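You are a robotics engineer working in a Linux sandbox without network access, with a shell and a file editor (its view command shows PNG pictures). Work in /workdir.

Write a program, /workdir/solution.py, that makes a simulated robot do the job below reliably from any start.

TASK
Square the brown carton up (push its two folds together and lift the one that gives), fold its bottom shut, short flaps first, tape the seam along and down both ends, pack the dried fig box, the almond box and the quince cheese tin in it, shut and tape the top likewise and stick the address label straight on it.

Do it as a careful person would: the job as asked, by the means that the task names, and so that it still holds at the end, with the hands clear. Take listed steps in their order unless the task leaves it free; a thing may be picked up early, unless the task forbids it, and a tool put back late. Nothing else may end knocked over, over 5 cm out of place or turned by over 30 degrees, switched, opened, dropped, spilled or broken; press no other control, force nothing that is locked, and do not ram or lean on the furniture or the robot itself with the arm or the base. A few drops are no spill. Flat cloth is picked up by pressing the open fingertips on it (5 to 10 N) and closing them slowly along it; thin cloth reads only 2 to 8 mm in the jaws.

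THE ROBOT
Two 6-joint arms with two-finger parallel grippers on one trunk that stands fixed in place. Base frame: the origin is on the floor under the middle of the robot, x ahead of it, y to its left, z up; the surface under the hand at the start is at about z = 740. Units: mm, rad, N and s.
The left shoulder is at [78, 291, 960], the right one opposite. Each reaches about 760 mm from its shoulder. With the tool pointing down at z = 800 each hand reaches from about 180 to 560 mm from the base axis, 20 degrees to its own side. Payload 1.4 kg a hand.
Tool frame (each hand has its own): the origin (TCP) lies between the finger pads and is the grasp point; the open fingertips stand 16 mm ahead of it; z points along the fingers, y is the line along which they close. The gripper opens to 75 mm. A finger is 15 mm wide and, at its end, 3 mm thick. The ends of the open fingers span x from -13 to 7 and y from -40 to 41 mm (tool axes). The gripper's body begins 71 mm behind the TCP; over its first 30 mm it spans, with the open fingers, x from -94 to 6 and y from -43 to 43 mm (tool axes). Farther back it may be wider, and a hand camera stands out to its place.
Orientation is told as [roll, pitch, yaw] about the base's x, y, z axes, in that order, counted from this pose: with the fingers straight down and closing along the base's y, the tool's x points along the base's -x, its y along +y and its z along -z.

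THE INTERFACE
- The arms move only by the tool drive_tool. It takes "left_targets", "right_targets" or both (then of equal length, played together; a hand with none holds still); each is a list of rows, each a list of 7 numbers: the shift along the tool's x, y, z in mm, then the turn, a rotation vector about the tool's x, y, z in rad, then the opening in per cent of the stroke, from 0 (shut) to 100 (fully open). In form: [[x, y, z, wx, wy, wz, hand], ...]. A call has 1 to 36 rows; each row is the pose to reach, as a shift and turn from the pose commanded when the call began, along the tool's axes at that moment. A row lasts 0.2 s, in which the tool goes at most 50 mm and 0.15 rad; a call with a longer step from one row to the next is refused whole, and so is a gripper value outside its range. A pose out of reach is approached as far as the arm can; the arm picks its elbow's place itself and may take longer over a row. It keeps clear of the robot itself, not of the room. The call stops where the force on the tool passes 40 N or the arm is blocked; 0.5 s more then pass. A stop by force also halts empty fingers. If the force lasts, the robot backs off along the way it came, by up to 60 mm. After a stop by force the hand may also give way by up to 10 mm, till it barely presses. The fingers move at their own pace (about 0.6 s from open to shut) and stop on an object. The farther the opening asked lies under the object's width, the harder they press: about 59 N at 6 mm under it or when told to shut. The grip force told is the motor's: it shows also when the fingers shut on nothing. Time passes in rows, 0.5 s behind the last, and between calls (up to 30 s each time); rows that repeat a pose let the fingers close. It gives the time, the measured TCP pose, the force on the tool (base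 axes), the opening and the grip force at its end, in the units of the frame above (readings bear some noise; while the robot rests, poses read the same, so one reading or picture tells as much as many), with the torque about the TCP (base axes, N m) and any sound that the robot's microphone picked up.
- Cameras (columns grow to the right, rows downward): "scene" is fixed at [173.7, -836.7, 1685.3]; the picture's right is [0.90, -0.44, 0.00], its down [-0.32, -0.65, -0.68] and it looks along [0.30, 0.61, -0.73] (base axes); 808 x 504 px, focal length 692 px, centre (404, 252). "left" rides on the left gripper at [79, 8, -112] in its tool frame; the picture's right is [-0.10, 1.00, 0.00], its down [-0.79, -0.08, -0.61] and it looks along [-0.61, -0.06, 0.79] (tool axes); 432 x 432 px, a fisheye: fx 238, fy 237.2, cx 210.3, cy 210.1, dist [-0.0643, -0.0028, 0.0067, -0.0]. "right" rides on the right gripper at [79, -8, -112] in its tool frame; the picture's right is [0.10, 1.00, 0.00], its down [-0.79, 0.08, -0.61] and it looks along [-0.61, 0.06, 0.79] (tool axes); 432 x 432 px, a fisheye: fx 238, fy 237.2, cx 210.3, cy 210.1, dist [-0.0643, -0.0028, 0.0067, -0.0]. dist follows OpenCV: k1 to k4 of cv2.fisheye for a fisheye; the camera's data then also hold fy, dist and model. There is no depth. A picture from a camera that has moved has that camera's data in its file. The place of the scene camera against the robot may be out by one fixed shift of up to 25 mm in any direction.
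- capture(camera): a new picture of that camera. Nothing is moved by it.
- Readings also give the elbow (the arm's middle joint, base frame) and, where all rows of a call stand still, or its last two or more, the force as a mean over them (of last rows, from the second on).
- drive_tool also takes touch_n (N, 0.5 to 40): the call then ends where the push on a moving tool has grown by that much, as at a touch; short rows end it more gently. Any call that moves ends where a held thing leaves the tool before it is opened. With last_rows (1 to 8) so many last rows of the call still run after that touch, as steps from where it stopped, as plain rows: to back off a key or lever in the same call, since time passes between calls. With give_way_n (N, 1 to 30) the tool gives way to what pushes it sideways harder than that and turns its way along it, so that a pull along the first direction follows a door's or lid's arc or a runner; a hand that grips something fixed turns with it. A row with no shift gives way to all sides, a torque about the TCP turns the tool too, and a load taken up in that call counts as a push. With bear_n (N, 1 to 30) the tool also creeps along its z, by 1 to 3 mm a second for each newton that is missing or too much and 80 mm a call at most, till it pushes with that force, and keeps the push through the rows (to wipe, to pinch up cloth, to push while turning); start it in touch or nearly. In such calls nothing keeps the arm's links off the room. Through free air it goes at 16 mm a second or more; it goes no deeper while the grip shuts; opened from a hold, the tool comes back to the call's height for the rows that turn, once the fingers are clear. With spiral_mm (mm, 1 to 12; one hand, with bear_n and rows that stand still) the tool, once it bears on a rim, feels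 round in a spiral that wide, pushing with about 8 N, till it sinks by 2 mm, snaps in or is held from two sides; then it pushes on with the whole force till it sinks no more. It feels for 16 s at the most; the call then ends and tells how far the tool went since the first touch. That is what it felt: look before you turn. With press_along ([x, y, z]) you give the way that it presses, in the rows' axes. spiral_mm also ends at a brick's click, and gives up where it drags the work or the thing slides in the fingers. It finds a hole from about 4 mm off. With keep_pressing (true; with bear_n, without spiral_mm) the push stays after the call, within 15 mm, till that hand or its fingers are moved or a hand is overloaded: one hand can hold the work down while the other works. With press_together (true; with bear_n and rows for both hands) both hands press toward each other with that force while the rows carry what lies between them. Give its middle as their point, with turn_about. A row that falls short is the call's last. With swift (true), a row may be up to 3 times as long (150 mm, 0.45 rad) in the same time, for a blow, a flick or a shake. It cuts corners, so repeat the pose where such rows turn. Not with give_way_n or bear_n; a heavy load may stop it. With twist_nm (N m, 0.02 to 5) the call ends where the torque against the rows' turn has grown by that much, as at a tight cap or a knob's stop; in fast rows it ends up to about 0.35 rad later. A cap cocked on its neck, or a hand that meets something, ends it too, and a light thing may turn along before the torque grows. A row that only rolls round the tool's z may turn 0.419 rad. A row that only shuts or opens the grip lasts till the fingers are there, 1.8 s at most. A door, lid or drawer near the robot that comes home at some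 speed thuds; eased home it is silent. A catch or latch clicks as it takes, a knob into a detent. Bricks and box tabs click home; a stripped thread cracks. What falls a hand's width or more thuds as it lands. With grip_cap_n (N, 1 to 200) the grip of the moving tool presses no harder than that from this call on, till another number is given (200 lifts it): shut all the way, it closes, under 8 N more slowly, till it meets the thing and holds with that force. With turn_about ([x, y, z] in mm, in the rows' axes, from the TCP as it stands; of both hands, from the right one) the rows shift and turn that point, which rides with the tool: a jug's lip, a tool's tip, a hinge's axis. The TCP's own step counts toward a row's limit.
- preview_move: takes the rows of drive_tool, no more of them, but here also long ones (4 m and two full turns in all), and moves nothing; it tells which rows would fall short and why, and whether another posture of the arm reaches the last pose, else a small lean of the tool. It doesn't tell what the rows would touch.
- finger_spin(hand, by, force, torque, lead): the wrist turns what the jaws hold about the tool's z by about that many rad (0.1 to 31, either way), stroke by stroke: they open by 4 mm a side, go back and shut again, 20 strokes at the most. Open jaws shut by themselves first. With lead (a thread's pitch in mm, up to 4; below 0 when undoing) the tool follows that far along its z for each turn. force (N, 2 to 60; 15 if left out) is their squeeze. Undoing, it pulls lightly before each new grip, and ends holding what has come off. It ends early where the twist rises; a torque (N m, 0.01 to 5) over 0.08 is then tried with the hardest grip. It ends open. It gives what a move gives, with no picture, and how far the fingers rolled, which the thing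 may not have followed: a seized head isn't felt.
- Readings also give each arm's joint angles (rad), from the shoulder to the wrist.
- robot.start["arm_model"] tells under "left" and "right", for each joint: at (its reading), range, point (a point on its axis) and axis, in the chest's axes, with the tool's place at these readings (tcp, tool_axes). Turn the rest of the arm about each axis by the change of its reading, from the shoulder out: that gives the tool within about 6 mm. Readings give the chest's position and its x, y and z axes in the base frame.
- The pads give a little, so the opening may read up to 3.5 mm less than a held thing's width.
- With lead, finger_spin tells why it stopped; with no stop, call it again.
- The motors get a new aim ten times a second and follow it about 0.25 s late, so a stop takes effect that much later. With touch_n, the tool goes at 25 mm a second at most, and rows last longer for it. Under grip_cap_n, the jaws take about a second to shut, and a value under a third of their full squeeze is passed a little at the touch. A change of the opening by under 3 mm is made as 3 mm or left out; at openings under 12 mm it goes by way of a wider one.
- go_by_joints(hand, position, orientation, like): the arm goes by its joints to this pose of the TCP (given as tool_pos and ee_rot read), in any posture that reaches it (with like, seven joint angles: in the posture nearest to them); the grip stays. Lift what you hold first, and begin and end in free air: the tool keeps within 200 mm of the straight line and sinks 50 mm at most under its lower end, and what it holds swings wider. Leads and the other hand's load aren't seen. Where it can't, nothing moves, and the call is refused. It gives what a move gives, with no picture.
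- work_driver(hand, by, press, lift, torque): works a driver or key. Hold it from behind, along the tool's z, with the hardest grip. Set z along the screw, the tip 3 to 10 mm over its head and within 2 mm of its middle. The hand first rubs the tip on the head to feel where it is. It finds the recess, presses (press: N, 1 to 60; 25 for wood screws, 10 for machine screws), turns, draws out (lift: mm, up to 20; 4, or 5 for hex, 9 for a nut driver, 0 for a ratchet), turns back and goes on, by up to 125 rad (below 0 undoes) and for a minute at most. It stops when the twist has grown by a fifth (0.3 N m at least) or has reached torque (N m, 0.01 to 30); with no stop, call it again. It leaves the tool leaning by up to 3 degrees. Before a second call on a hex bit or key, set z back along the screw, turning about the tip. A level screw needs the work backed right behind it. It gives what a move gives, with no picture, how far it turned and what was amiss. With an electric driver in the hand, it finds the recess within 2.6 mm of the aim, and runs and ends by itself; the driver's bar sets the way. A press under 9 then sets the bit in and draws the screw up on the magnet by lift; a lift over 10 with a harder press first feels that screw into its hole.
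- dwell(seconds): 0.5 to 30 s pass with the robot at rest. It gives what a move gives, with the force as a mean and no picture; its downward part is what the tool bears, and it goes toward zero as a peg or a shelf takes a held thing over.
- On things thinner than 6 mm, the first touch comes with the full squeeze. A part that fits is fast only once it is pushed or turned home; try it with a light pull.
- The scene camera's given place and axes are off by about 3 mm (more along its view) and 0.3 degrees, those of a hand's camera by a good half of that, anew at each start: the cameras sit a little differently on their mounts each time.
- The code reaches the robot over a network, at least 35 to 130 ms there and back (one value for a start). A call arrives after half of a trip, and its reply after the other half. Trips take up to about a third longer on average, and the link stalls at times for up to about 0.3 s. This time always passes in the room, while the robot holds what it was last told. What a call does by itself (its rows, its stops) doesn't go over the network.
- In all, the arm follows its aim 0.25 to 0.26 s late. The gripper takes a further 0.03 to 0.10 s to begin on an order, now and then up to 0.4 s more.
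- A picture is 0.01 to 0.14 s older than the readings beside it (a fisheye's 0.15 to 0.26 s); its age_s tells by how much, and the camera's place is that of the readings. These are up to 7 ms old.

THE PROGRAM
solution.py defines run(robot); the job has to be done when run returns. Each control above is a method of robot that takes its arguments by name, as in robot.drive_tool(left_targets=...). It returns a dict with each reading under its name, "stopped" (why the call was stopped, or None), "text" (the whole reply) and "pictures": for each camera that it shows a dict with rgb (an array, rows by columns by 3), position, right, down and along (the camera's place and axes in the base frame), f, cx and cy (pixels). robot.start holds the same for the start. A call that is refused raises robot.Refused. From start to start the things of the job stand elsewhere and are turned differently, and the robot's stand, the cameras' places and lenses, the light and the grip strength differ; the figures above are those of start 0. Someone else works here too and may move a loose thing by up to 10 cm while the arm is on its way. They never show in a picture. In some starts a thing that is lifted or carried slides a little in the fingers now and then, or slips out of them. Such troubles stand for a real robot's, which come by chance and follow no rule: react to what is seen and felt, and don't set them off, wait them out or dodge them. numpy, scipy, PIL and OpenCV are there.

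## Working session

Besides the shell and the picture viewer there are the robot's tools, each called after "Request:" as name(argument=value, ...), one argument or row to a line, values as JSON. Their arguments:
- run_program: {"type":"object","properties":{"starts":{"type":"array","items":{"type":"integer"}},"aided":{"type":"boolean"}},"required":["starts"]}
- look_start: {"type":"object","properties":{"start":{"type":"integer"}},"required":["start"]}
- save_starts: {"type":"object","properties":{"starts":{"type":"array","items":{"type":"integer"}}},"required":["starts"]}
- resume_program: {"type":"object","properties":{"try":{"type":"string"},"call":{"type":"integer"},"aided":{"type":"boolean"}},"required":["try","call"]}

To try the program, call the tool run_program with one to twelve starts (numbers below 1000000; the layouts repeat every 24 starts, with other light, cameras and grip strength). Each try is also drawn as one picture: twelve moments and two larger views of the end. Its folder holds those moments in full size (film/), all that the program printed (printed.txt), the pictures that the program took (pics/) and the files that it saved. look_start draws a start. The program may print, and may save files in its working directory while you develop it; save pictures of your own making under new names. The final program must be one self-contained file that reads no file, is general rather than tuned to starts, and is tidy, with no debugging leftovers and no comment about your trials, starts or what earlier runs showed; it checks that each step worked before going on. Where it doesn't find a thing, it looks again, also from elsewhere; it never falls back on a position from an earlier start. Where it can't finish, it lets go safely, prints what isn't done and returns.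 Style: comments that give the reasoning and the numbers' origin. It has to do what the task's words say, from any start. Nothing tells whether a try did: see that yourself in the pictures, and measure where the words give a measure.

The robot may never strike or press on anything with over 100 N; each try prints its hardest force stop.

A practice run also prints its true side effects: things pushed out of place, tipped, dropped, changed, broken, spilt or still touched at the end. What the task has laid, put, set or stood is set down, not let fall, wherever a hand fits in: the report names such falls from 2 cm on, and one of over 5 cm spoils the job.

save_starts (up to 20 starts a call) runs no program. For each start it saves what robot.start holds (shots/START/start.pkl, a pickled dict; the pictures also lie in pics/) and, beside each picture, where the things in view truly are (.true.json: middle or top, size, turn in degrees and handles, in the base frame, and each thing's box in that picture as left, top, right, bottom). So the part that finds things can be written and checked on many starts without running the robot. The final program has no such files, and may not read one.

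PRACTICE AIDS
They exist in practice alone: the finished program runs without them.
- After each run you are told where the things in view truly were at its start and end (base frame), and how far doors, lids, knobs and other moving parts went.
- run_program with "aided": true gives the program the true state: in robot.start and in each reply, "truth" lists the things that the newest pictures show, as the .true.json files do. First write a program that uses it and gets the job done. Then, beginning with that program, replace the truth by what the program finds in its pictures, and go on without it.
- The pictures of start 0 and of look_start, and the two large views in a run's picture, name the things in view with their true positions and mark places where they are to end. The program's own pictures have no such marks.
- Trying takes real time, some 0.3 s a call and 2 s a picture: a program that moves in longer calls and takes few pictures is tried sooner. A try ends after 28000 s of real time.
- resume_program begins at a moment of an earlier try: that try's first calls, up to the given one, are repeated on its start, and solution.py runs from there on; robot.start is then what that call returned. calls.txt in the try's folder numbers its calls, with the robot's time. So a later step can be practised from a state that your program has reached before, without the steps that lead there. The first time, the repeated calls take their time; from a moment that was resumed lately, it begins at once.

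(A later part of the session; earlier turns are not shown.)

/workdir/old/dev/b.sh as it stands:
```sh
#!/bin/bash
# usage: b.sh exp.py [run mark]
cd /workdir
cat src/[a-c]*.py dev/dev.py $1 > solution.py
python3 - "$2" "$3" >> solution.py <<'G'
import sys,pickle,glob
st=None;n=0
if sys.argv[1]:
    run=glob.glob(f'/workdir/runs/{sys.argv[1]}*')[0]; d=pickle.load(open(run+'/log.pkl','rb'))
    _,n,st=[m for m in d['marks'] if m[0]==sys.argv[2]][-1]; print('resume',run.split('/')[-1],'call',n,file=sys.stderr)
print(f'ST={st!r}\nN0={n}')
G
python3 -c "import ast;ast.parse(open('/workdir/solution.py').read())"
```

```bash
cd /workdir && wc -l src/* dev/*.py && cat dev/b.sh && cat dev/z3.py && cat src/m_job.py
```

```text
   210 src/a_math.py
   435 src/b_rig.py
    95 src/c_model.py
   228 src/d_eye.py
   277 src/e_find.py
   145 src/f_look.py
   338 src/g_start.py
   228 src/h_flaps.py
   259 src/i_tape.py
    75 src/j_turn.py
    51 src/k_pack.py
    61 src/l_label.py
     8 src/m_job.py
   165 dev/base.py
     1 dev/cal6.py
    59 dev/calfit.py
    21 dev/col.py
     3 dev/common.py
   244 dev/dev.py
     3 dev/dry.py
    18 dev/e1.py
    24 dev/e2.py
    27 dev/e3.py
    20 dev/e4.py
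    14 dev/e5.py
    19 dev/e6.py
    11 dev/e7.py
    10 dev/e8.py
     6 dev/ed.py
     3 dev/env.py
    41 dev/errfit.py
    57 dev/fake.py
    11 dev/lag.py
    29 dev/lay.py
    18 dev/layouts.py
    13 dev/mksurveys.py
    23 dev/ov.py
    20 dev/ovl.py
    43 dev/pick_survey.py
    33 dev/places.py
    12 dev/r1.py
    90 dev/rig2.py
    22 dev/s1.py
    22 dev/s2.py
    16 dev/s3.py
     8 dev/s4.py
    38 dev/s5.py
     9 dev/s6.py
    27 dev/search_tape.py
    17 dev/sheet.py
    17 dev/t1.py
     7 dev/t2.py
    17 dev/tp.py
    10 dev/v1.py
    11 dev/v2.py
    31 dev/v3.py
     9 dev/v4.py
    16 dev/v5.py
     6 dev/v6.py
    15 dev/v7.py
     7 dev/v8.py
    45 dev/vis.py
   240 dev/x0.py
     7 dev/x1.py
     5 dev/x2.py
    20 dev/x3.py
    16 dev/x4.py
    14 dev/x5.py
    15 dev/x6.py
     9 dev/x7.py
    26 dev/x8.py
    11 dev/y1.py
    13 dev/y2.py
    22 dev/y3.py
    11 dev/y4.py
    29 dev/y5.py
    16 dev/y6.py
     3 dev/y7.py
    16 dev/y8.py
     3 dev/y9.py
    14 dev/z1.py
     3 dev/z2.py
    11 dev/z3.py
  4302 total
#!/bin/bash
# usage: b.sh exp.py|stage [run mark]
cd /workdir
if [ -f "$1" ]; then cat src/[a-w]*.py dev/dev.py dev/z3.py $1 > solution.py; else (cat src/[a-w]*.py dev/dev.py dev/z3.py; echo "def exp(g): stages(g,'$1')") > solution.py; fi
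python3 - "$2" "$3" >> solution.py <<'G'
import sys,pickle,glob
st=None;n=0
if sys.argv[1]:
    run=glob.glob(f'/workdir/runs/{sys.argv[1]}' if 'start' in sys.argv[1] else f'/workdir/runs/{sys.argv[1]}*')[0]; d=pickle.load(open(run+'/log.pkl','rb'))
    _,n,st=[m for m in d['marks'] if m[0]==sys.argv[2]][-1]; print('resume',run.split('/')[-1],'call',n,file=sys.stderr)
import os; print(f'ST={st!r}\nN0={n}\nPEEK={os.environ.get("PEEK","").split()}')
G
python3 -c "import ast;ast.parse(open('/workdir/solution.py').read())"
STAGES=[('survey',lambda g:survey(g)),('open',lambda g:G.update(home=open_carton(g))),
 ('bshort',lambda g:[fold_short(g,w,BOTTOM) for w in('right','left')]),('blong',lambda g:[fold_long(g,w,BOTTOM) for w in('far','near')]),
 ('btape',lambda g:seal(g,BOTTOM)),('over',lambda g:turn_over(g)),
 ('packed',lambda g:(pack(g,'fig',LEFT_PACKS),pack(g,'almond',LEFT_PACKS),pack(g,'tin',TOP))),
 ('tshort',lambda g:[fold_short(g,w,TOP) for w in('right','left')]),('tlong',lambda g:[fold_long(g,w,TOP) for w in('far','near')]),
 ('ttape',lambda g:seal(g,TOP)),('label',lambda g:stick_label(g)),('done',lambda g:(return_gun(g,G['home']),g.rest(*HANDS)))]
def stages(g,last):
    names=[n for n,_ in STAGES]; more=getattr(g,'more',None) or dict(stage='survey' if g.carton else None)
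    if more.get('home'): G['home']=Thing('gun',*more['home'])
    for n,f in STAGES[names.index(more['stage'])+1 if more['stage'] else 0:names.index(last)+1]:
        f(g); keep(g,n,dict(stage=n,home=G.get('home') and (G['home'].p,G['home'].yaw)))


# ---------------------------------------------------------------- the job

# The carton's places (x, y and yaw), chosen for the arms' reach.
BOTTOM = vec(447, -78), 4 * DEG
LEFT_PACKS = vec(425, 20), -15 * DEG
TOP = vec(460, -112), 5 * DEG
```

```bash
cd /workdir && cat src/b_rig.py
```

```text
# ---------------------------------------------------------------- moving the arms

# Measured by reversing each joint in free air: how far it stays behind its command, and its play behind the reading.
DRAG = vec(0.28, 0.62, 0.52, 0.33, 0.48, 0.40) * DEG
PLAY = vec(0.18, 0.03, 0.03, 0.03, 0.06, 0.09) * DEG
RUB = vec(0, 0, 0, 0.11, 0.11, 0.11)         # the share of a carried load that adds to the wrist's friction
STIFFNESS = vec(80, 80, 80, 10, 10, 10)      # N m/rad, from the give under known loads
TIP = vec(-1, 0, 16)                         # middle of the fingertips, tool frame
OPEN = 75.0
STAND = Box((-50, 0, 600), np.eye(3), (450, 1000, 600))     # the plate that carries the arms


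def to(p=None, R=None, gap=None, push=None):
    """A waypoint: TCP, tool axes, opening (mm) and the force to press with; None keeps what was."""
    return [p, R, gap, push]


def tip_at(point, R, spot=TIP, gap=None, push=None):
    """The waypoint that puts a spot of the tool (or of what it holds) on a point."""
    return to(point - R @ spot, R, gap, push)


def backed(way, by, gap=None):
    """The waypoint this far back along the fingers."""
    return to(way[0] - by * way[1][:, 2], way[1], gap)


def camera_axes(data):
    return np.column_stack([data['right'], data['down'], data['along']])


class Arm:
    """What is known of one arm. All poses but `sent` are true ones, with the reading errors taken out."""

    def __init__(self, hand):
        self.hand = hand
        self.offset, self.shift, self.eye = np.zeros(6), np.zeros(3), np.zeros(6)     # joints, base, camera mount
        self.fixing = None              # the camera's place and axes in the tool frame, as told
        self.wood = (0.3, 0.6, 85)      # the table's redness, yellowness and brightness in this hand's camera
        self.sense = np.zeros(6)        # the way each joint last moved, -1 to 1
        self.trim = np.zeros(6)         # what is left of the following error
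        self.gap, self.push, self.spot = OPEN, np.zeros(3), TIP
        self.load = None                # weight (N) and its place in the tool frame
        self.holding = self.held = None     # a held thing's name, and balls that cover it
        self.grip = None                # the hand's pose in that thing's frame
        self.width = None               # the opening on a held thing
        self.aim = self.sent = None
        self.unsure = False             # a stop has left the robot's command only roughly known

    def empty(self):
        self.load = self.holding = self.held = self.width = None
        self.spot = TIP

    def joints(self, p, R):
        return ik(self.hand, p - self.shift, R)[0]

    def pose(self, q):
        p, R = fk(self.hand, q)
        return p + self.shift, R

    def strain(self, q, push):
        """How far the joints give under the load and a push."""
        torque = joint_torque(self.hand, q, push, self.spot)
        if self.load is not None:
            torque = torque + joint_torque(self.hand, q, self.load[0] * Z, self.load[1])
        return torque / STIFFNESS

    def lead(self, q, sense, push):
        """How far the command has to lie beyond a true posture: reading error, strain and friction."""
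        strain = self.strain(q, push)
        return (DRAG + PLAY + RUB * abs(strain) * (self.load is not None)) * sense + strain + self.trim - self.offset

    def reach(self, p, R, push=NOTHING):
        """Margin (rad) to the joints' ends, which hold for the command."""
        q, margin = ik(self.hand, p - self.shift, R)
        if np.min(margin) < -0.1:
            return -1.0
        return float(np.min(ik(self.hand, *fk(self.hand, q - self.offset + self.strain(q, push)))[1]))

    def balls(self, q, gap=None):
        gap = self.gap if gap is None else gap
        centres, radii = arm_balls(self.hand, q, max(gap, self.width or 0), self.held)
        return centres + self.shift, radii

    def commanded(self, q, push, gap=None):
        """The arm as the robot's own guard sees it, which refuses rows that bring the two within some 15 mm."""
        return arm_balls(self.hand, q - self.offset + self.strain(q, push), self.gap if gap is None else gap)

    def along(self, ways):
        """The postures and pushes of a list of waypoints."""
        return (self.joints(np.array([w[0] for w in ways]), np.array([w[1] for w in ways])),
                np.array([NOTHING if w[3] is None else w[3] for w in ways]))


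class Rig:
    """Both arms, driven in true poses, and the things that free moves keep away from."""

    def __init__(self, robot):
        self.robot, self.reply = robot, robot.start
        self.carton, self.table, self.things = None, None, {}
        self.touched = set()            # the flaps that may have been bent since they were last seen
        self.arm = {h: Arm(h) for h in HANDS}
        self.rng = np.random.default_rng(0)
        for h in HANDS:
            self.arm[h].sent = self.arm[h].aim = p, R = self.read(h)
            self.arm[h].fixing = (self.reply['pictures'][h]['position'] - p) @ R, R.T @ camera_axes(self.reply['pictures'][h])

    def read(self, hand):
        roll, pitch, yaw = self.reply[hand + '_ee_rot']
        return vec(*self.reply[hand + '_tool_pos']), Rz(yaw) @ Ry(pitch) @ Rx(roll) @ DOWN

    def posture(self, hand):
        arm = self.arm[hand]
        return ik(hand, *self.read(hand))[0] + arm.offset - PLAY * arm.sense

    def at(self, hand):
        return self.arm[hand].pose(self.posture(hand))

    def point(self, hand, spot=TIP):
        p, R = self.at(hand)
        return p + R @ spot

    def miss(self, hand):
        """How far the hand's spot stands from its aim. A push that meets nothing takes it 3 mm a newton too far."""
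        arm = self.arm[hand]
        return self.point(hand, arm.spot) - arm.aim[0] - arm.aim[1] @ arm.spot

    def opening(self, hand):
        return self.reply[hand + '_grip_width']

    def wait(self, seconds):
        self.reply = self.robot.dwell(seconds=seconds)

    def check_grip(self, hand, what):
        """The pads give, so a held thing reads up to 3.5 mm narrower than it is."""
        if not -min(6, 0.8 * self.arm[hand].width) < self.opening(hand) - self.arm[hand].width < 5:
            raise Retry(f'the {what} is not in the {hand} hand')

    def grip(self, hand, gap, cap=200):
        self.reply = self.robot.drive_tool(**{hand + '_targets': [[0, 0, 0, 0, 0, 0, gap / OPEN * 100]]},
                                           grip_cap_n=cap)
        self.arm[hand].gap = gap

    def steps(self, ways, speed, turn):
        """Cuts the waypoints of one or both hands into rows that keep in step."""
        rows = {h: [] for h in ways}
        last = {h: [*self.arm[h].aim, self.arm[h].gap, self.arm[h].push] for h in ways}
        for i in range(max(map(len, ways.values()))):
            goal = {h: [old if new is None else new for new, old in zip(w[min(i, len(w) - 1)], last[h])]
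                    for h, w in ways.items()}
            spin = {h: rotvec(last[h][1].T @ goal[h][1]) for h in ways}
            n = max(int(np.ceil(max(norm(goal[h][0] - last[h][0]) / speed, norm(spin[h]) / turn,
                                    norm(goal[h][3] - last[h][3]) / 2, 1) - 1e-6)) for h in ways)
            for h in ways:
                a, b = last[h], goal[h]
                rows[h] += [(a[0] + (b[0] - a[0]) * t, a[1] @ rot(spin[h] * t), b[2], a[3] + (b[3] - a[3]) * t)
                            for t in np.arange(1, n + 1) / n]
            last = goal
        return rows

    def go(self, left=None, right=None, speed=25, turn=0.1, hold=0):
        """Straight moves through the waypoints; speed (mm) and turn (rad) are per row."""
        ways = {h: w for h, w in zip(HANDS, (left, right)) if w is not None}
        rows = self.steps(ways, speed, turn)
        self.play({h: r + r[-1:] * hold for h, r in rows.items()})

    def move(self, hand, *ways, **options):
        self.go(**{hand: list(ways)}, **options)

    def shift(self, hand, by, **options):
        self.move(hand, to(self.arm[hand].aim[0] + by), **options)

    def commands(self, rows):
        """For each row: the pose to send, the joints' sense, and its number. A step that the lead makes too long is split."""
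        plan = {h: [] for h in rows}
        state = {h: (self.arm[h].joints(*self.arm[h].aim), self.arm[h].sense, ik(h, *self.arm[h].sent)[0])
                 for h in rows}
        for i in range(min(35, *map(len, rows.values()))):
            new, parts = {}, 1
            for h, (before, sense, sent) in state.items():
                q = self.arm[h].joints(*rows[h][i][:2])
                sense = np.clip(sense + (q - before) / (0.15 * DEG), -1, 1)
                new[h] = q, sense, q + self.arm[h].lead(q, sense, rows[h][i][3])
                (p0, R0), (p1, R1) = fk(h, sent), fk(h, new[h][2])
                parts = max(parts, int(np.ceil(max(norm(p1 - p0) / 47, norm(rotvec(R0.T @ R1)) / 0.125))))
            for h in rows:
                plan[h] += [(*fk(h, q), new[h][1], i) for q in np.linspace(state[h][2], new[h][2], parts + 1)[1:]]
            state = new
        return plan

    def braced(self, hand, entry, row):
        """The same posture with the big joints pulling against their friction and the wrist resting on its own.

        The robot takes the arm for blocked if a call ends with the tool more than 25 mm and 4 mm a newton behind
        its command. The gun on a level hand just about does that; braced, the lag is less and the force reads more.
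        """
        arm, (p, R, sense, i) = self.arm[hand], entry
        q = arm.joints(*row[:2])
        strain = arm.strain(q, row[3])
        if arm.load is None or norm(fk(hand, q + strain)[0] - fk(hand, q)[0]) < 25:
            return entry
        new = np.where(abs(strain * STIFFNESS) > 0.3, np.sign(strain) * (1, 1, 1, -2, -1, -1), sense)
        return *fk(hand, ik(hand, p, R)[0] + arm.lead(q, new, row[3]) - arm.lead(q, sense, row[3])), new, i

    def play(self, rows):
        """Sends the rows. A stop ends the step, but for the robot's notice that something has left an empty hand."""
        while all(rows.values()):
            plan, targets = self.commands(rows), {}
            # A call ends before it has turned by 1.9 rad, where rotation vectors stop adding up well.
            count = min(35, *(np.argmax([norm(rotvec(self.arm[h].sent[1].T @ R)) > 1.9 for _, R, *_ in plan[h]] + [True])
                              for h in plan))
            for h in plan:
                following = plan[h][count][3] if plan[h][count:] else plan[h][-1][3] + 1
                plan[h] = plan[h][:count]
                if any(self.arm[k].load for k in plan):
                    plan[h].append(self.braced(h, plan[h][-1], rows[h][plan[h][-1][3]]))
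                p0, R0 = self.arm[h].sent
                targets[h + '_targets'] = [[*R0.T @ (p - p0), *rotvec(R0.T @ R), rows[h][i][2] / OPEN * 100]
                                           for p, R, _, i in plan[h]]
            self.reply = self.robot.drive_tool(**targets)
            short = [str(text) for key, text in self.reply.items() if 'out of reach' in key]
            stopped = self.reply['stopped'] or ' '.join(short)
            row = re.search(r'row (\d+)', stopped)
            for h in plan:
                arm, done = self.arm[h], plan[h][:int(row.group(1))] if row else plan[h]
                start = done[-2][:2] if done[1:] else arm.sent
                p, R, arm.sense, i = done[-1]
                arm.sent, arm.aim, (arm.gap, arm.push) = (p, R), rows[h][i][:2], rows[h][i][2:]
                if stopped:
                    self.after_stop(h, start, 'measured one' in stopped)
                    following = i
            if stopped and ('left the tool' not in stopped or any(self.arm[h].width for h in rows)):
                raise Retry(stopped)
            rows = {h: rest[following:] for h, rest in rows.items()}

    def after_stop(self, hand, start, reset):
        """A stop leaves the command on the row's line as far as the tool got, or puts it on the measured pose."""
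        arm, (p, R) = self.arm[hand], self.read(hand)
        arm.unsure = True
        if reset:
            arm.sent, arm.push = (p, R), np.zeros(3)
        else:
            line, spin = arm.sent[0] - start[0], rotvec(start[1].T @ arm.sent[1])
            got = ((p - start[0]) @ line + 9e4 * rotvec(start[1].T @ R) @ spin) / max(line @ line + 9e4 * spin @ spin, 1e-9)
            arm.sent = start[0] + line * got, start[1] @ rot(spin * np.clip(got, 0, 1))
        q = ik(hand, *arm.sent)[0]
        arm.aim = arm.pose(q - arm.lead(q + arm.offset, arm.sense, arm.push))

    def feel(self, hand):
        """The force with which the hand's spot presses, from how far the soft joints stay behind their aim."""
        arm, q = self.arm[hand], self.posture(hand)
        levers = np.array([joint_torque(hand, q, axis, arm.spot) for axis in (X, Y, Z)]).T / STIFFNESS[:, None]
        return arm.push + np.linalg.lstsq(levers, arm.joints(*arm.aim) - q, rcond=None)[0]

    def settle(self, hand):
        """In free air: takes out what is left of the following error."""
        arm = self.arm[hand]
        arm.trim = np.clip(arm.trim + arm.joints(*arm.aim) - self.posture(hand), -0.1, 0.1)
        self.move(hand, to(), hold=1)

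    def anchor(self, hand):
        """In free air: sets the robot's command to a known pose, as all rows count from it."""
        arm = self.arm[hand]
        self.reply = self.robot.go_by_joints(hand=hand, position=arm.sent[0].tolist(), like=self.reply[hand + '_joint angles'],
                                             orientation=Rotation.from_matrix(arm.sent[1] @ DOWN).as_euler('xyz').tolist())
        arm.unsure = False

    # -- free moves

    def room(self, without=()):
        """The boxes of the carton's boards and of all things on the table, but for the named ones."""
        without = [*without, *(arm.holding for arm in self.arm.values())]
        boxes = [box for name, box in self.things.items() if name not in without]
        return boxes + (self.carton.boxes(without) if self.carton else [])

    def clearance(self, hand, q, boxes, gap=None, other=True, push=NOTHING):
        """For each posture, the least gap to the table, the stand, the boxes and, with a margin, the other arm.

        other is True for the other arm where it stands, or the waypoints that it is going to pass.
        """
        arm, mate = self.arm[hand], self.arm[OTHER[hand]]
        centres, radii = arm.balls(q, gap)
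        gaps = [centres[..., 2] - radii - TABLE] + [b.distance(centres) - radii for b in boxes]
        least = np.minimum(np.min(gaps, 0).min(-1), (STAND.distance(centres - arm.shift) - radii)[..., :-2].min(-1))
        if other:
            ways = [to(*mate.aim, mate.gap, mate.push)] if other is True else other
            theirs, pushes = mate.along(ways)
            least = np.min([least, apart((centres, radii), mate.balls(theirs, ways[0][2])) - 10,
                            apart(arm.commanded(q, push, gap), mate.commanded(theirs, pushes, ways[0][2])) - 20], 0)
        return least

    def judge(self, hand, ways, boxes, gap=None, other=True):
        """Least joint margin (rad) and least gap (mm) over a list of waypoints."""
        q, push = self.arm[hand].along(ways)
        reach = self.arm[hand].reach(np.array([w[0] for w in ways]), np.array([w[1] for w in ways]), push)
        return reach, float(self.clearance(hand, q, boxes, gap, other, push).min()) if reach >= 0 else -1e3

    def choose(self, hand, options, plan, boxes, gap=None, room=8, other=True):
        """The option whose waypoints leave 0.15 rad at the joints and `room` mm around the arm, or come nearest.

        Each option begins with its cost, in shares of these margins; `plan` makes the waypoints of the rest.
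        Returns the share that is reached, and the option.
        """
        best = -np.inf, -np.inf, None
        for cost, *option in sorted(options, key=lambda o: o[0]):
            if 1 - cost <= best[0]:
                break
            reach, clear = self.judge(hand, plan(*option), boxes, gap, other)
            share = min(reach / 0.15, clear / room, 1)
            if share - cost > best[0]:
                best = share - cost, share, option
        return best[1:]

    def route(self, hand, goal, gap):
        """A path in joint space that keeps 20 mm off everything, or less close to its two ends."""
        arm, boxes = self.arm[hand], self.room()
        start = arm.joints(*arm.aim)
        ends = [(q, float(self.clearance(hand, q, boxes, gap))) for q in (start, goal)]
        reach = min(0.03, arm.reach(*arm.aim) - 1e-3, arm.reach(*arm.pose(goal)) - 1e-3)

        def free(a, b):
            q = np.linspace(a, b, int(np.abs(b - a).max() / 0.03) + 2)
            need = np.min([np.full(len(q), 20.0)] + [c - 1 + 15 * np.abs(q - e).max(1) for e, c in ends], 0)
            p, R = arm.pose(q)
            return (np.abs(arm.joints(p, R) - q).max() < 1e-3 and arm.reach(p, R) >= reach
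                    and bool((self.clearance(hand, q, boxes, gap) >= need).all()))

        if free(start, goal):
            return [start, goal]
        # Two trees grow toward each other (RRT-connect); the path is then cut short.
        trees = [[(start, None)], [(goal, None)]]
        low, high = np.minimum(start, goal) - 0.7, np.maximum(start, goal) + 0.7
        for attempt in range(2500):
            mine, theirs = trees[attempt % 2], trees[1 - attempt % 2]
            wish = self.rng.uniform(np.maximum(low, RANGE[:, 0]), np.minimum(high, RANGE[:, 1]))
            near = min(mine, key=lambda node: norm(node[0] - wish))
            new = near[0] + (wish - near[0]) * min(1, self.rng.uniform(0.08, 0.6) / norm(wish - near[0]))
            if not free(near[0], new):
                continue
            mine.append((new, near))
            meet = min(theirs, key=lambda node: norm(node[0] - new))
            if free(new, meet[0]):
                break
        else:
            raise GiveUp(f'the {hand} arm finds no free way')
        halves = []
        for node in ((mine[-1], meet) if attempt % 2 == 0 else (meet, mine[-1])):
            halves.append([])
            while node:
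                halves[-1].append(node[0])
                node = node[1]
        path = halves[0][::-1] + halves[1]
        for _ in range(40):
            i, j = sorted(self.rng.integers(0, len(path) - 1, 2))
            a, b = (path[k] + (path[k + 1] - path[k]) * self.rng.random() for k in (i, j))
            if i < j and free(a, b):
                path = path[:i + 1] + [a, b] + path[j + 1:]
        return path

    def travel(self, hand, way, pace=1.0):
        """Takes one hand to a waypoint through free air."""
        arm = self.arm[hand]
        gap = arm.gap if way[2] is None else way[2]
        if arm.reach(way[0], way[1]) < 0.02:
            raise GiveUp(f'the {hand} arm cannot reach {np.round(way[0])}')
        if arm.unsure:
            self.anchor(hand)
        arm.trim = np.zeros(6)
        path = self.route(hand, arm.joints(way[0], way[1]), max(gap, arm.gap))
        fine = np.vstack([np.linspace(a, b, 40) for a, b in zip(path, path[1:])])
        p, R = arm.pose(fine)
        turn = np.linalg.norm(Rotation.from_matrix(np.swapaxes(R[:-1], 1, 2) @ R[1:]).as_rotvec(), axis=1)
        # Rows of 36 mm or 0.11 rad leave room for the lead under the call's limits; the ends are eased.
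        cost = np.r_[0, np.cumsum(np.maximum(np.linalg.norm(np.diff(p, axis=0), axis=1) / 36, turn / 0.11))] / pace
        share = np.r_[0.5, np.ones(max(int(np.ceil(cost[-1] - 1.1)), 0)), 0.6]
        marks = np.cumsum(share) / share.sum() * cost[-1]
        p, R = arm.pose(np.column_stack([np.interp(marks, cost, column) for column in fine.T]))
        self.play({hand: [(a, b, gap, NOTHING) for a, b in zip(p, R)]})

    def come(self, hand, way):
        """Travels to a waypoint and comes to rest exactly there."""
        self.travel(hand, way)
        self.settle(hand)

    def rest(self, *hands):
        """Takes the hands to their own sides, above all things and out of each other's way."""
        for hand in hands:
            place = vec(310, 330 * SIDE[hand], 985)
            if norm(self.arm[hand].aim[0] - place) > 30:
                self.travel(hand, to(place, DOWN, self.arm[hand].gap if self.arm[hand].width else OPEN))

    def back_off(self, hand):
        """After trouble: stops pressing, lets go of any flap, and takes the straight way out that has most room."""
        arm = self.arm[hand]
        if arm.width and self.opening(hand) < arm.width - 8:
            if arm.holding in self.things:        # it has slipped out, and is looked for under the hand first
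                thing = self.things[arm.holding]
                below = self.point(hand, arm.load[1])
                self.things[arm.holding] = thing.at(vec(*below[:2], thing.p[2]), thing.yaw)
            arm.empty()
        elif arm.width and not arm.holding:
            arm.empty()
            self.grip(hand, 35)
        arm.trim, (p, R) = np.zeros(6), self.at(hand)
        ways = [[to(p + unit(d) * far, R) for far in (15, 35, 60)]
                for d in [Z, -R[:, 2]] + [lift * Z + level(a) for lift in (0.3, 1.5) for a in np.arange(8) * np.pi / 4]]
        room = lambda way: sum(min(self.judge(hand, [w], self.room())[1], 30) for w in way)
        if self.clearance(hand, self.posture(hand), self.room()) < 15 or arm.push.any():
            self.move(hand, to(push=NOTHING), max(ways, key=room)[-1], speed=10)


def persistent(step):
    """Lets a step begin again when it meets trouble. Each step starts from what was last seen."""
    @wraps(step)
    def tries(rig, *args):
        for _ in range(5):
            try:
                return step(rig, *args)
            except Retry as trouble:
                last = trouble
                recover(rig)
        raise GiveUp(str(last))
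    return tries


def recover(rig):
    """Frees both hands and looks at the carton. A hand that is stopped again gets another turn."""
    for _ in range(3):
        for hand in HANDS * 2:
            with suppress(Retry):
                rig.back_off(hand)
        with suppress(Retry):
            return look(rig, 'left' if rig.arm['right'].holding or rig.arm['left'].aim[0][1] < 200 else 'right')
```

```bash
cd /workdir && cat src/i_tape.py
```

```text
# ---------------------------------------------------------------- the tape gun

# The gun's frame, measured in the pictures: origin in the roll's hub, x to its front, z up as it lies on its side.
ROLLER, ROLLER_RADIUS = vec(107, -63.5, 0), 12.5
HANDLE_Y, HANDLE_WIDTH = -27.5, 22.0
ROLL = joined(ring(55.1, 25, 90), ring(38.6, 25, 90))
GUN_BALLS = np.array([(28 * np.cos(a), 28 * np.sin(a), 0, 30) for a in np.arange(7) * 2 * np.pi / 7]
                     + [(x, HANDLE_Y, 0, 17) for x in (-70, -100, -125, -150, -175)]
                     + [(x, -52, z, 15) for x in (55, 80, 105) for z in (-14, 14)])


def gun_grip(along, lean, camera):
    """The hand's pose in that frame, across the handle; camera is 1 toward the gun's front and -1 toward its rear."""
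    return vec(along, HANDLE_Y, -6), axes(vec(np.sin(lean), 0, -np.cos(lean)), camera * X)


# The wrist only rolls far enough for taping with its camera toward the gun's front, and only reaches a gun that
# points away from the robot with the camera toward its rear. So the gun is parked crosswise and taken anew there.
WORK = gun_grip(-80, -12 * DEG, 1)


def carrying_grip(rig, *places):
    """The grip nearest to the gun's weight that reaches it at these places."""
    options = [((-95 - along) / 100 + lean / 150, gun_grip(along, lean * DEG, -1))
               for along, lean in product((-95, -110, -125), (0, 8, 16, 24, 32, 40))] + [(0.2, WORK)]
    plan = lambda grip: [way for place in places for way in down_to(place, grip)]
    return rig.choose('right', options, plan, rig.room(['gun']), 50, room=5, other=False)[1][0]


@persistent
def park_gun(rig):
    """Lays the gun at the table's right end, and returns where it lay."""
    put_back(rig, 'right')
    gun, others = rig.things['gun'], rig.room(['gun'])
    grip, options = carrying_grip(rig, gun), []
    for x, y, turn in product(range(360, 561, 25), range(-660, -449, 25), (70, 85, 100)):
        yaw = heading(vec(x, y, 0) - mount('right')) + turn * DEG
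        place = gun.at(vec(x, y, KINDS['gun'].height) - Rz(yaw) @ vec(-90, HANDLE_Y, 0), yaw)
        points = outline([place])
        # It leaves the tin room beside the work zone; only its roll has to be on the table.
        options.append((crowding(points, [WORK_ZONE], 130) + crowding(points, others, 30) + overhang(rig, place.p[None], 80), place))
    place, = rig.choose('right', options, lambda t: down_to(t, grip) + down_to(t, WORK), others, 50, room=5, other=False)[1]
    take(rig, 'right', 'gun', grip)
    gun = rig.things['gun']
    put(rig, 'right', place)
    return gun


@persistent
def return_gun(rig, home):
    put_back(rig, 'right')
    take(rig, 'right', 'gun', carrying_grip(rig, rig.things['gun'], home))
    put(rig, 'right', home)
    find(rig, 'right', 'gun')


def fetch_gun(rig, grip):
    """Takes the gun for taping, and anew if it has slid more than 15 mm along its handle."""
    arm = rig.arm['right']
    if arm.holding and norm(arm.grip[0] - grip[0]) > 15:
        put_back(rig, 'right')
    if not arm.holding:
        if rig.choose('right', [(0,)], lambda: down_to(rig.things['gun'], grip), rig.room(['gun']), 50, 5, False)[0] < 0.3:
            park_gun(rig)
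        take(rig, 'right', 'gun', grip)


END, TAIL = LONG / 2 + BOARD, 55      # from the middle to the outside of an end wall; the roller's way down it


def roller_at(c, grip, place, tilt, push=NOTHING, turn=NOTHING):
    """The roller's middle at this place (along, across, above) from the lid's middle; tilt leans the handle ahead."""
    middle, S = seam(c)
    front = -Z * np.cos(tilt) - S[0] * np.sin(tilt)
    G = rot(turn) @ np.column_stack([front, np.cross(S[1], front), S[1]])
    return to(middle + place @ S + G @ (grip[0] - ROLLER), G @ grip[1], None, push @ S)


def hold_beside(rig, path):
    """The shut left hand presses on the near long flap, out of the way of the right arm along this path."""
    middle, (along, across, _) = seam(rig.carton)

    def way(at, back, aside, roll, height=0.0, down=0.0):
        return tip_at(middle + along * at + across * 58 + Z * height, rot(vec(aside, back, 0)) @ Rz(roll) @ DOWN,
                      TIP_END, 0, -down * Z)

    # The tips grip on the lid at leans of up to 32 degrees.
    options = [(np.hypot(back, aside) / 150 + abs(at) / 600, at, back * DEG, aside * DEG, roll * DEG)
               for at, back, aside, roll in product((-35, -10, 15, 40), (-30, -24, -16, -8, 0), (-28, -20, -10, 0), range(-150, 91, 30))
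               if np.hypot(back, aside) < 33]
    rig.arm['left'].spot = TIP_END
    how = rig.choose('left', options, lambda *o: [way(*o, 25), way(*o, -2, 12)], [], 0, room=18, other=path)[1]
    rig.come('left', way(*how, 25))
    rig.move('left', way(*how, 0), speed=6)
    rig.move('left', way(*how, -2, 12), hold=1)


def lift_left(rig):
    """The left hand lets go of the lid and waits high up, above the right arm's way."""
    rig.move('left', to(push=NOTHING), to(rig.arm['left'].aim[0] + 35 * Z), speed=10)
    rig.travel('left', to(vec(330, 440, 1280), axes(vec(1, 0.3, -0.3), -Z)))


class Roller:
    """Drives the gun's roller over the carton, and corrects the soft arm in the directions in which it is free."""

    def __init__(self, rig):
        self.rig, self.arm = rig, rig.arm['right']
        self.shift, self.turn = np.zeros(3), np.zeros(3)

    def ways(self, *stages, wall=False):
        """A stage is (along, above, tilt, push along, push up). Tape only sticks while the roller lies within 5
        degrees of flat on the card, so on the walls it follows the carton's skew."""
        turn = self.turn + Z * (self.rig.carton.skew - SQUARE) * wall
        return [roller_at(self.rig.carton, self.arm.grip, vec(t, 0, z) + self.shift, tilt, vec(ahead, 0, up), turn)
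                for t, z, tilt, ahead, up in stages]

    def roll(self, free, *stages, speed=5):
        """Returns where the roller got to."""
        rig, wall = self.rig, not free[0]
        rig.move('right', *self.ways(*stages, wall=wall), speed=speed, turn=0.06, hold=1)
        rig.check_grip('right', 'gun')
        middle, S = seam(rig.carton)
        place = S @ (rig.point('right', self.arm.spot) - middle)
        self.shift = np.clip(self.shift - 0.8 * (place - vec(stages[-1][0], 0, stages[-1][1])) * free, -12, 12)
        self.turn = np.clip(0.3 * self.turn - 0.7 * (rotvec(rig.at('right')[1] @ self.arm.aim[1].T)), -0.08, 0.08)
        return place


def left_wall(tilt):
    """The stages that bound the roller's way over the left edge and down the wall."""
    r = ROLLER_RADIUS
    return [(END - 14, r, tilt, 1, -5), (END + r + 5, 0, tilt, 0, 0), (END + r - 8, -TAIL, tilt, -4.5, 0),
            (END + r + 18, -TAIL, tilt, 0, 0)]


def lay_tape(rig):
    """Rolls the tape up the right wall, along the seam and down the left wall, and tears it off there."""
    roller, r = Roller(rig), ROLLER_RADIUS
    roll, on_wall, on_lid, on_edge = roller.roll, (0, 1, 1), (1, 1, 0), (0, 1, 0)
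    roll(on_wall, (-END - r - 12, -TAIL, 0, 0, 0), speed=10)
    roll(on_wall, (-END - r - 4, -TAIL, 0, 0, 0))
    # The tape takes hold from 3.5 N on. Under a push the readings put the roller 4 mm and 1 mm a newton too far.
    roll(on_wall, (-END - r + 2, -TAIL, 0, 0, 0), (-END - r + 9, -TAIL, 0, 5.5, 0))
    roll(on_wall, (-END - r + 9, -30, 0, 5.5, 0.7))
    roll(on_wall, (-END - r + 8, -12, 0, 4.5, 0.7))
    # It creeps over the edge with little push, or it would jump ahead by 12 mm for each newton.
    corner = roll(on_wall, (-END - r + 6, -4, 0, 2, 0.7))[0]
    for k in range(8):
        place = roll(on_edge, (corner + 4 * k, min(3 + 4 * k, r + 2), 0, 1.8, 0.3))
        if place[0] > corner + r + 3:
            break
    roller.shift[2] = 0
    roll(on_lid, (place[0] + 3, r, 0, 1.3, -2.5))
    for t in (35, 55, 80):
        roll(on_lid, (t - END, r, 0, 1, -6))
    lift_left(rig)            # 55 mm of tape hold the flaps
    # The more the gun is tilted at the left wall, the lower the right arm passes under the left, and the nearer the stand.
    steep, = rig.choose('right', [((85 - tilt) / 40, tilt * DEG) for tilt in range(70, 86, 3)],
                        lambda tilt: roller.ways(*left_wall(tilt), wall=True), list(rig.things.values()), HANDLE_WIDTH, 12, False)[1]
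    for t, share, down in ((0, 0.2, 6), (35, 0.45, 6), (65, 0.7, 5.5), (END - 14, 1, 5)):
        roll(on_lid, (t, r, share * steep, 1, -down))
    hold_beside(rig, roller.ways(*left_wall(steep), wall=True))
    height = roll(on_lid, (END - 8, r, steep, 1, -2))[2]
    for k in range(8):
        if roll(on_edge, (END - 2 + 5 * k, height - min(2 * k, 8), steep, 1, -1.5))[2] < height - 12:
            break
    for z, push in ((-8, 0.5), (-22, 1.5), (-30, 4), (-TAIL, 4.5)):
        roll(on_wall, (END + r - 3 - push, z, steep, -push, -0.3))
    roll(NOTHING, (END + r + 12, -TAIL, steep, 0, 0))
    lift_left(rig)
    # With the gun tilted back the tape runs over the blade, and tears once 100 mm of it are free.
    for out, z in ((15, -TAIL + 10), (50, -10), (60, 40), (60, 70)):
        roll(NOTHING, (END + r + out, z, 35 * DEG, 0, 0), speed=12)


def taping_grip(rig):
    """The grip that leaves the arm most room on the roller's way, and its share of the margins.

    At the left wall the arm is nearly straight, and each degree that the gun is turned takes 8 mm of its reach.
    A hand that leans toward the gun's front gains reach there, and loses it at the right wall.
    """
    r, arm = ROLLER_RADIUS, rig.arm['right']
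    stages = [(-END - r - 40, -TAIL, 0, 0, 0), (-END - r + 9, -TAIL, 0, 5.5, 0), *left_wall(78 * DEG)[1:]]

    def plan(grip):
        carry(rig, 'right', 'gun', grip)
        return [roller_at(rig.carton, grip, vec(t, 0, z), tilt, vec(ahead, 0, up), Z * turn)
                for t, z, tilt, ahead, up in stages for turn in (0, rig.carton.skew - SQUARE - 2 * DEG)]

    options = [(abs(lean + 8) / 50, gun_grip(-80, lean * DEG, 1)) for lean in range(-14, 7, 2)]
    rig.arm['right'] = copy(arm)          # a stand-in that takes each grip in turn
    best = rig.choose('right', options, plan, list(rig.things.values()), HANDLE_WIDTH, room=10, other=False)
    rig.arm['right'] = arm
    return best


@persistent
def tape(rig, place):
    if taping_grip(rig)[0] < 0.8:
        put_back(rig, 'right')
        (shift_open if rig.carton.flaps[UP, 'far'] < 70 * DEG else slide)(rig, place, 10)
    fetch_gun(rig, *taping_grip(rig)[1])
    rig.travel('right', *Roller(rig).ways((-END - ROLLER_RADIUS - 45, -TAIL, 0, 0, 0)))
    hold_shut(rig)
    rig.come('right', *Roller(rig).ways((-END - ROLLER_RADIUS - 30, -TAIL, 0, 0, 0)))
    measure_grip(rig, 'right')
    if norm(rig.arm['right'].grip[0] - WORK[0]) > 15:
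        raise Retry('the gun slides in the hand')
    lay_tape(rig)


@persistent
def lay_down(rig, hand):
    put_back(rig, hand)


@persistent
def taped(rig):
    """Whether tape lies on both flaps all along the seam and 35 mm down each end.

    Its log(red / blue) exceeds that of the card beside it by 0.5 to 2, but from one side glare may wash it out.
    """
    if UP not in look(rig, 'right').taped:
        return False
    spots = [(t, 0) for t in range(-90, 91, 10)] + [(end * END, -z) for end in (-1, 1) for z in range(15, 36, 5)]
    covered = np.zeros((2, len(spots)), bool)
    for hand, end in (('right', -1), ('left', 1), ('left', 0)):
        if not covered.all():
            middle, S = seam(rig.carton)
            rig.rest(OTHER[hand])
            picture = view(rig, hand, middle + S[0] * end * 80, vec(end, 1 - abs(end), 0.9) @ S, 260)
            middle, S = seam(refit(picture, rig.carton).carton)
            points = middle + np.array(spots) @ S[::2]
            orange = cv2.GaussianBlur(picture.redness + picture.yellowness, (0, 0), 1.2)
            at = lambda off: orange[picture.pixels(picture.project(points + off * S[1]))]
            facing = np.array([z == 0 or t * end > 0 for t, z in spots]) & picture.shows(points)
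            covered |= [facing & (at(off) > (at(52) + at(-52)) / 2 + 0.25) for off in (-8, 8)]
    return covered.all()


def shut_and_tape(rig, place):
    for wall in ('right', 'left'):
        fold_short(rig, wall, place)
    for wall in ('far', 'near'):
        fold_long(rig, wall, place)
    seal(rig, place)


def seal(rig, place):
    """Tapes the seam, with a second strip over the first where that has not held all the way."""
    for _ in range(4):
        tape(rig, place)
        lay_down(rig, 'right')
        if taped(rig):
            return
    raise GiveUp('the tape does not stick')
```

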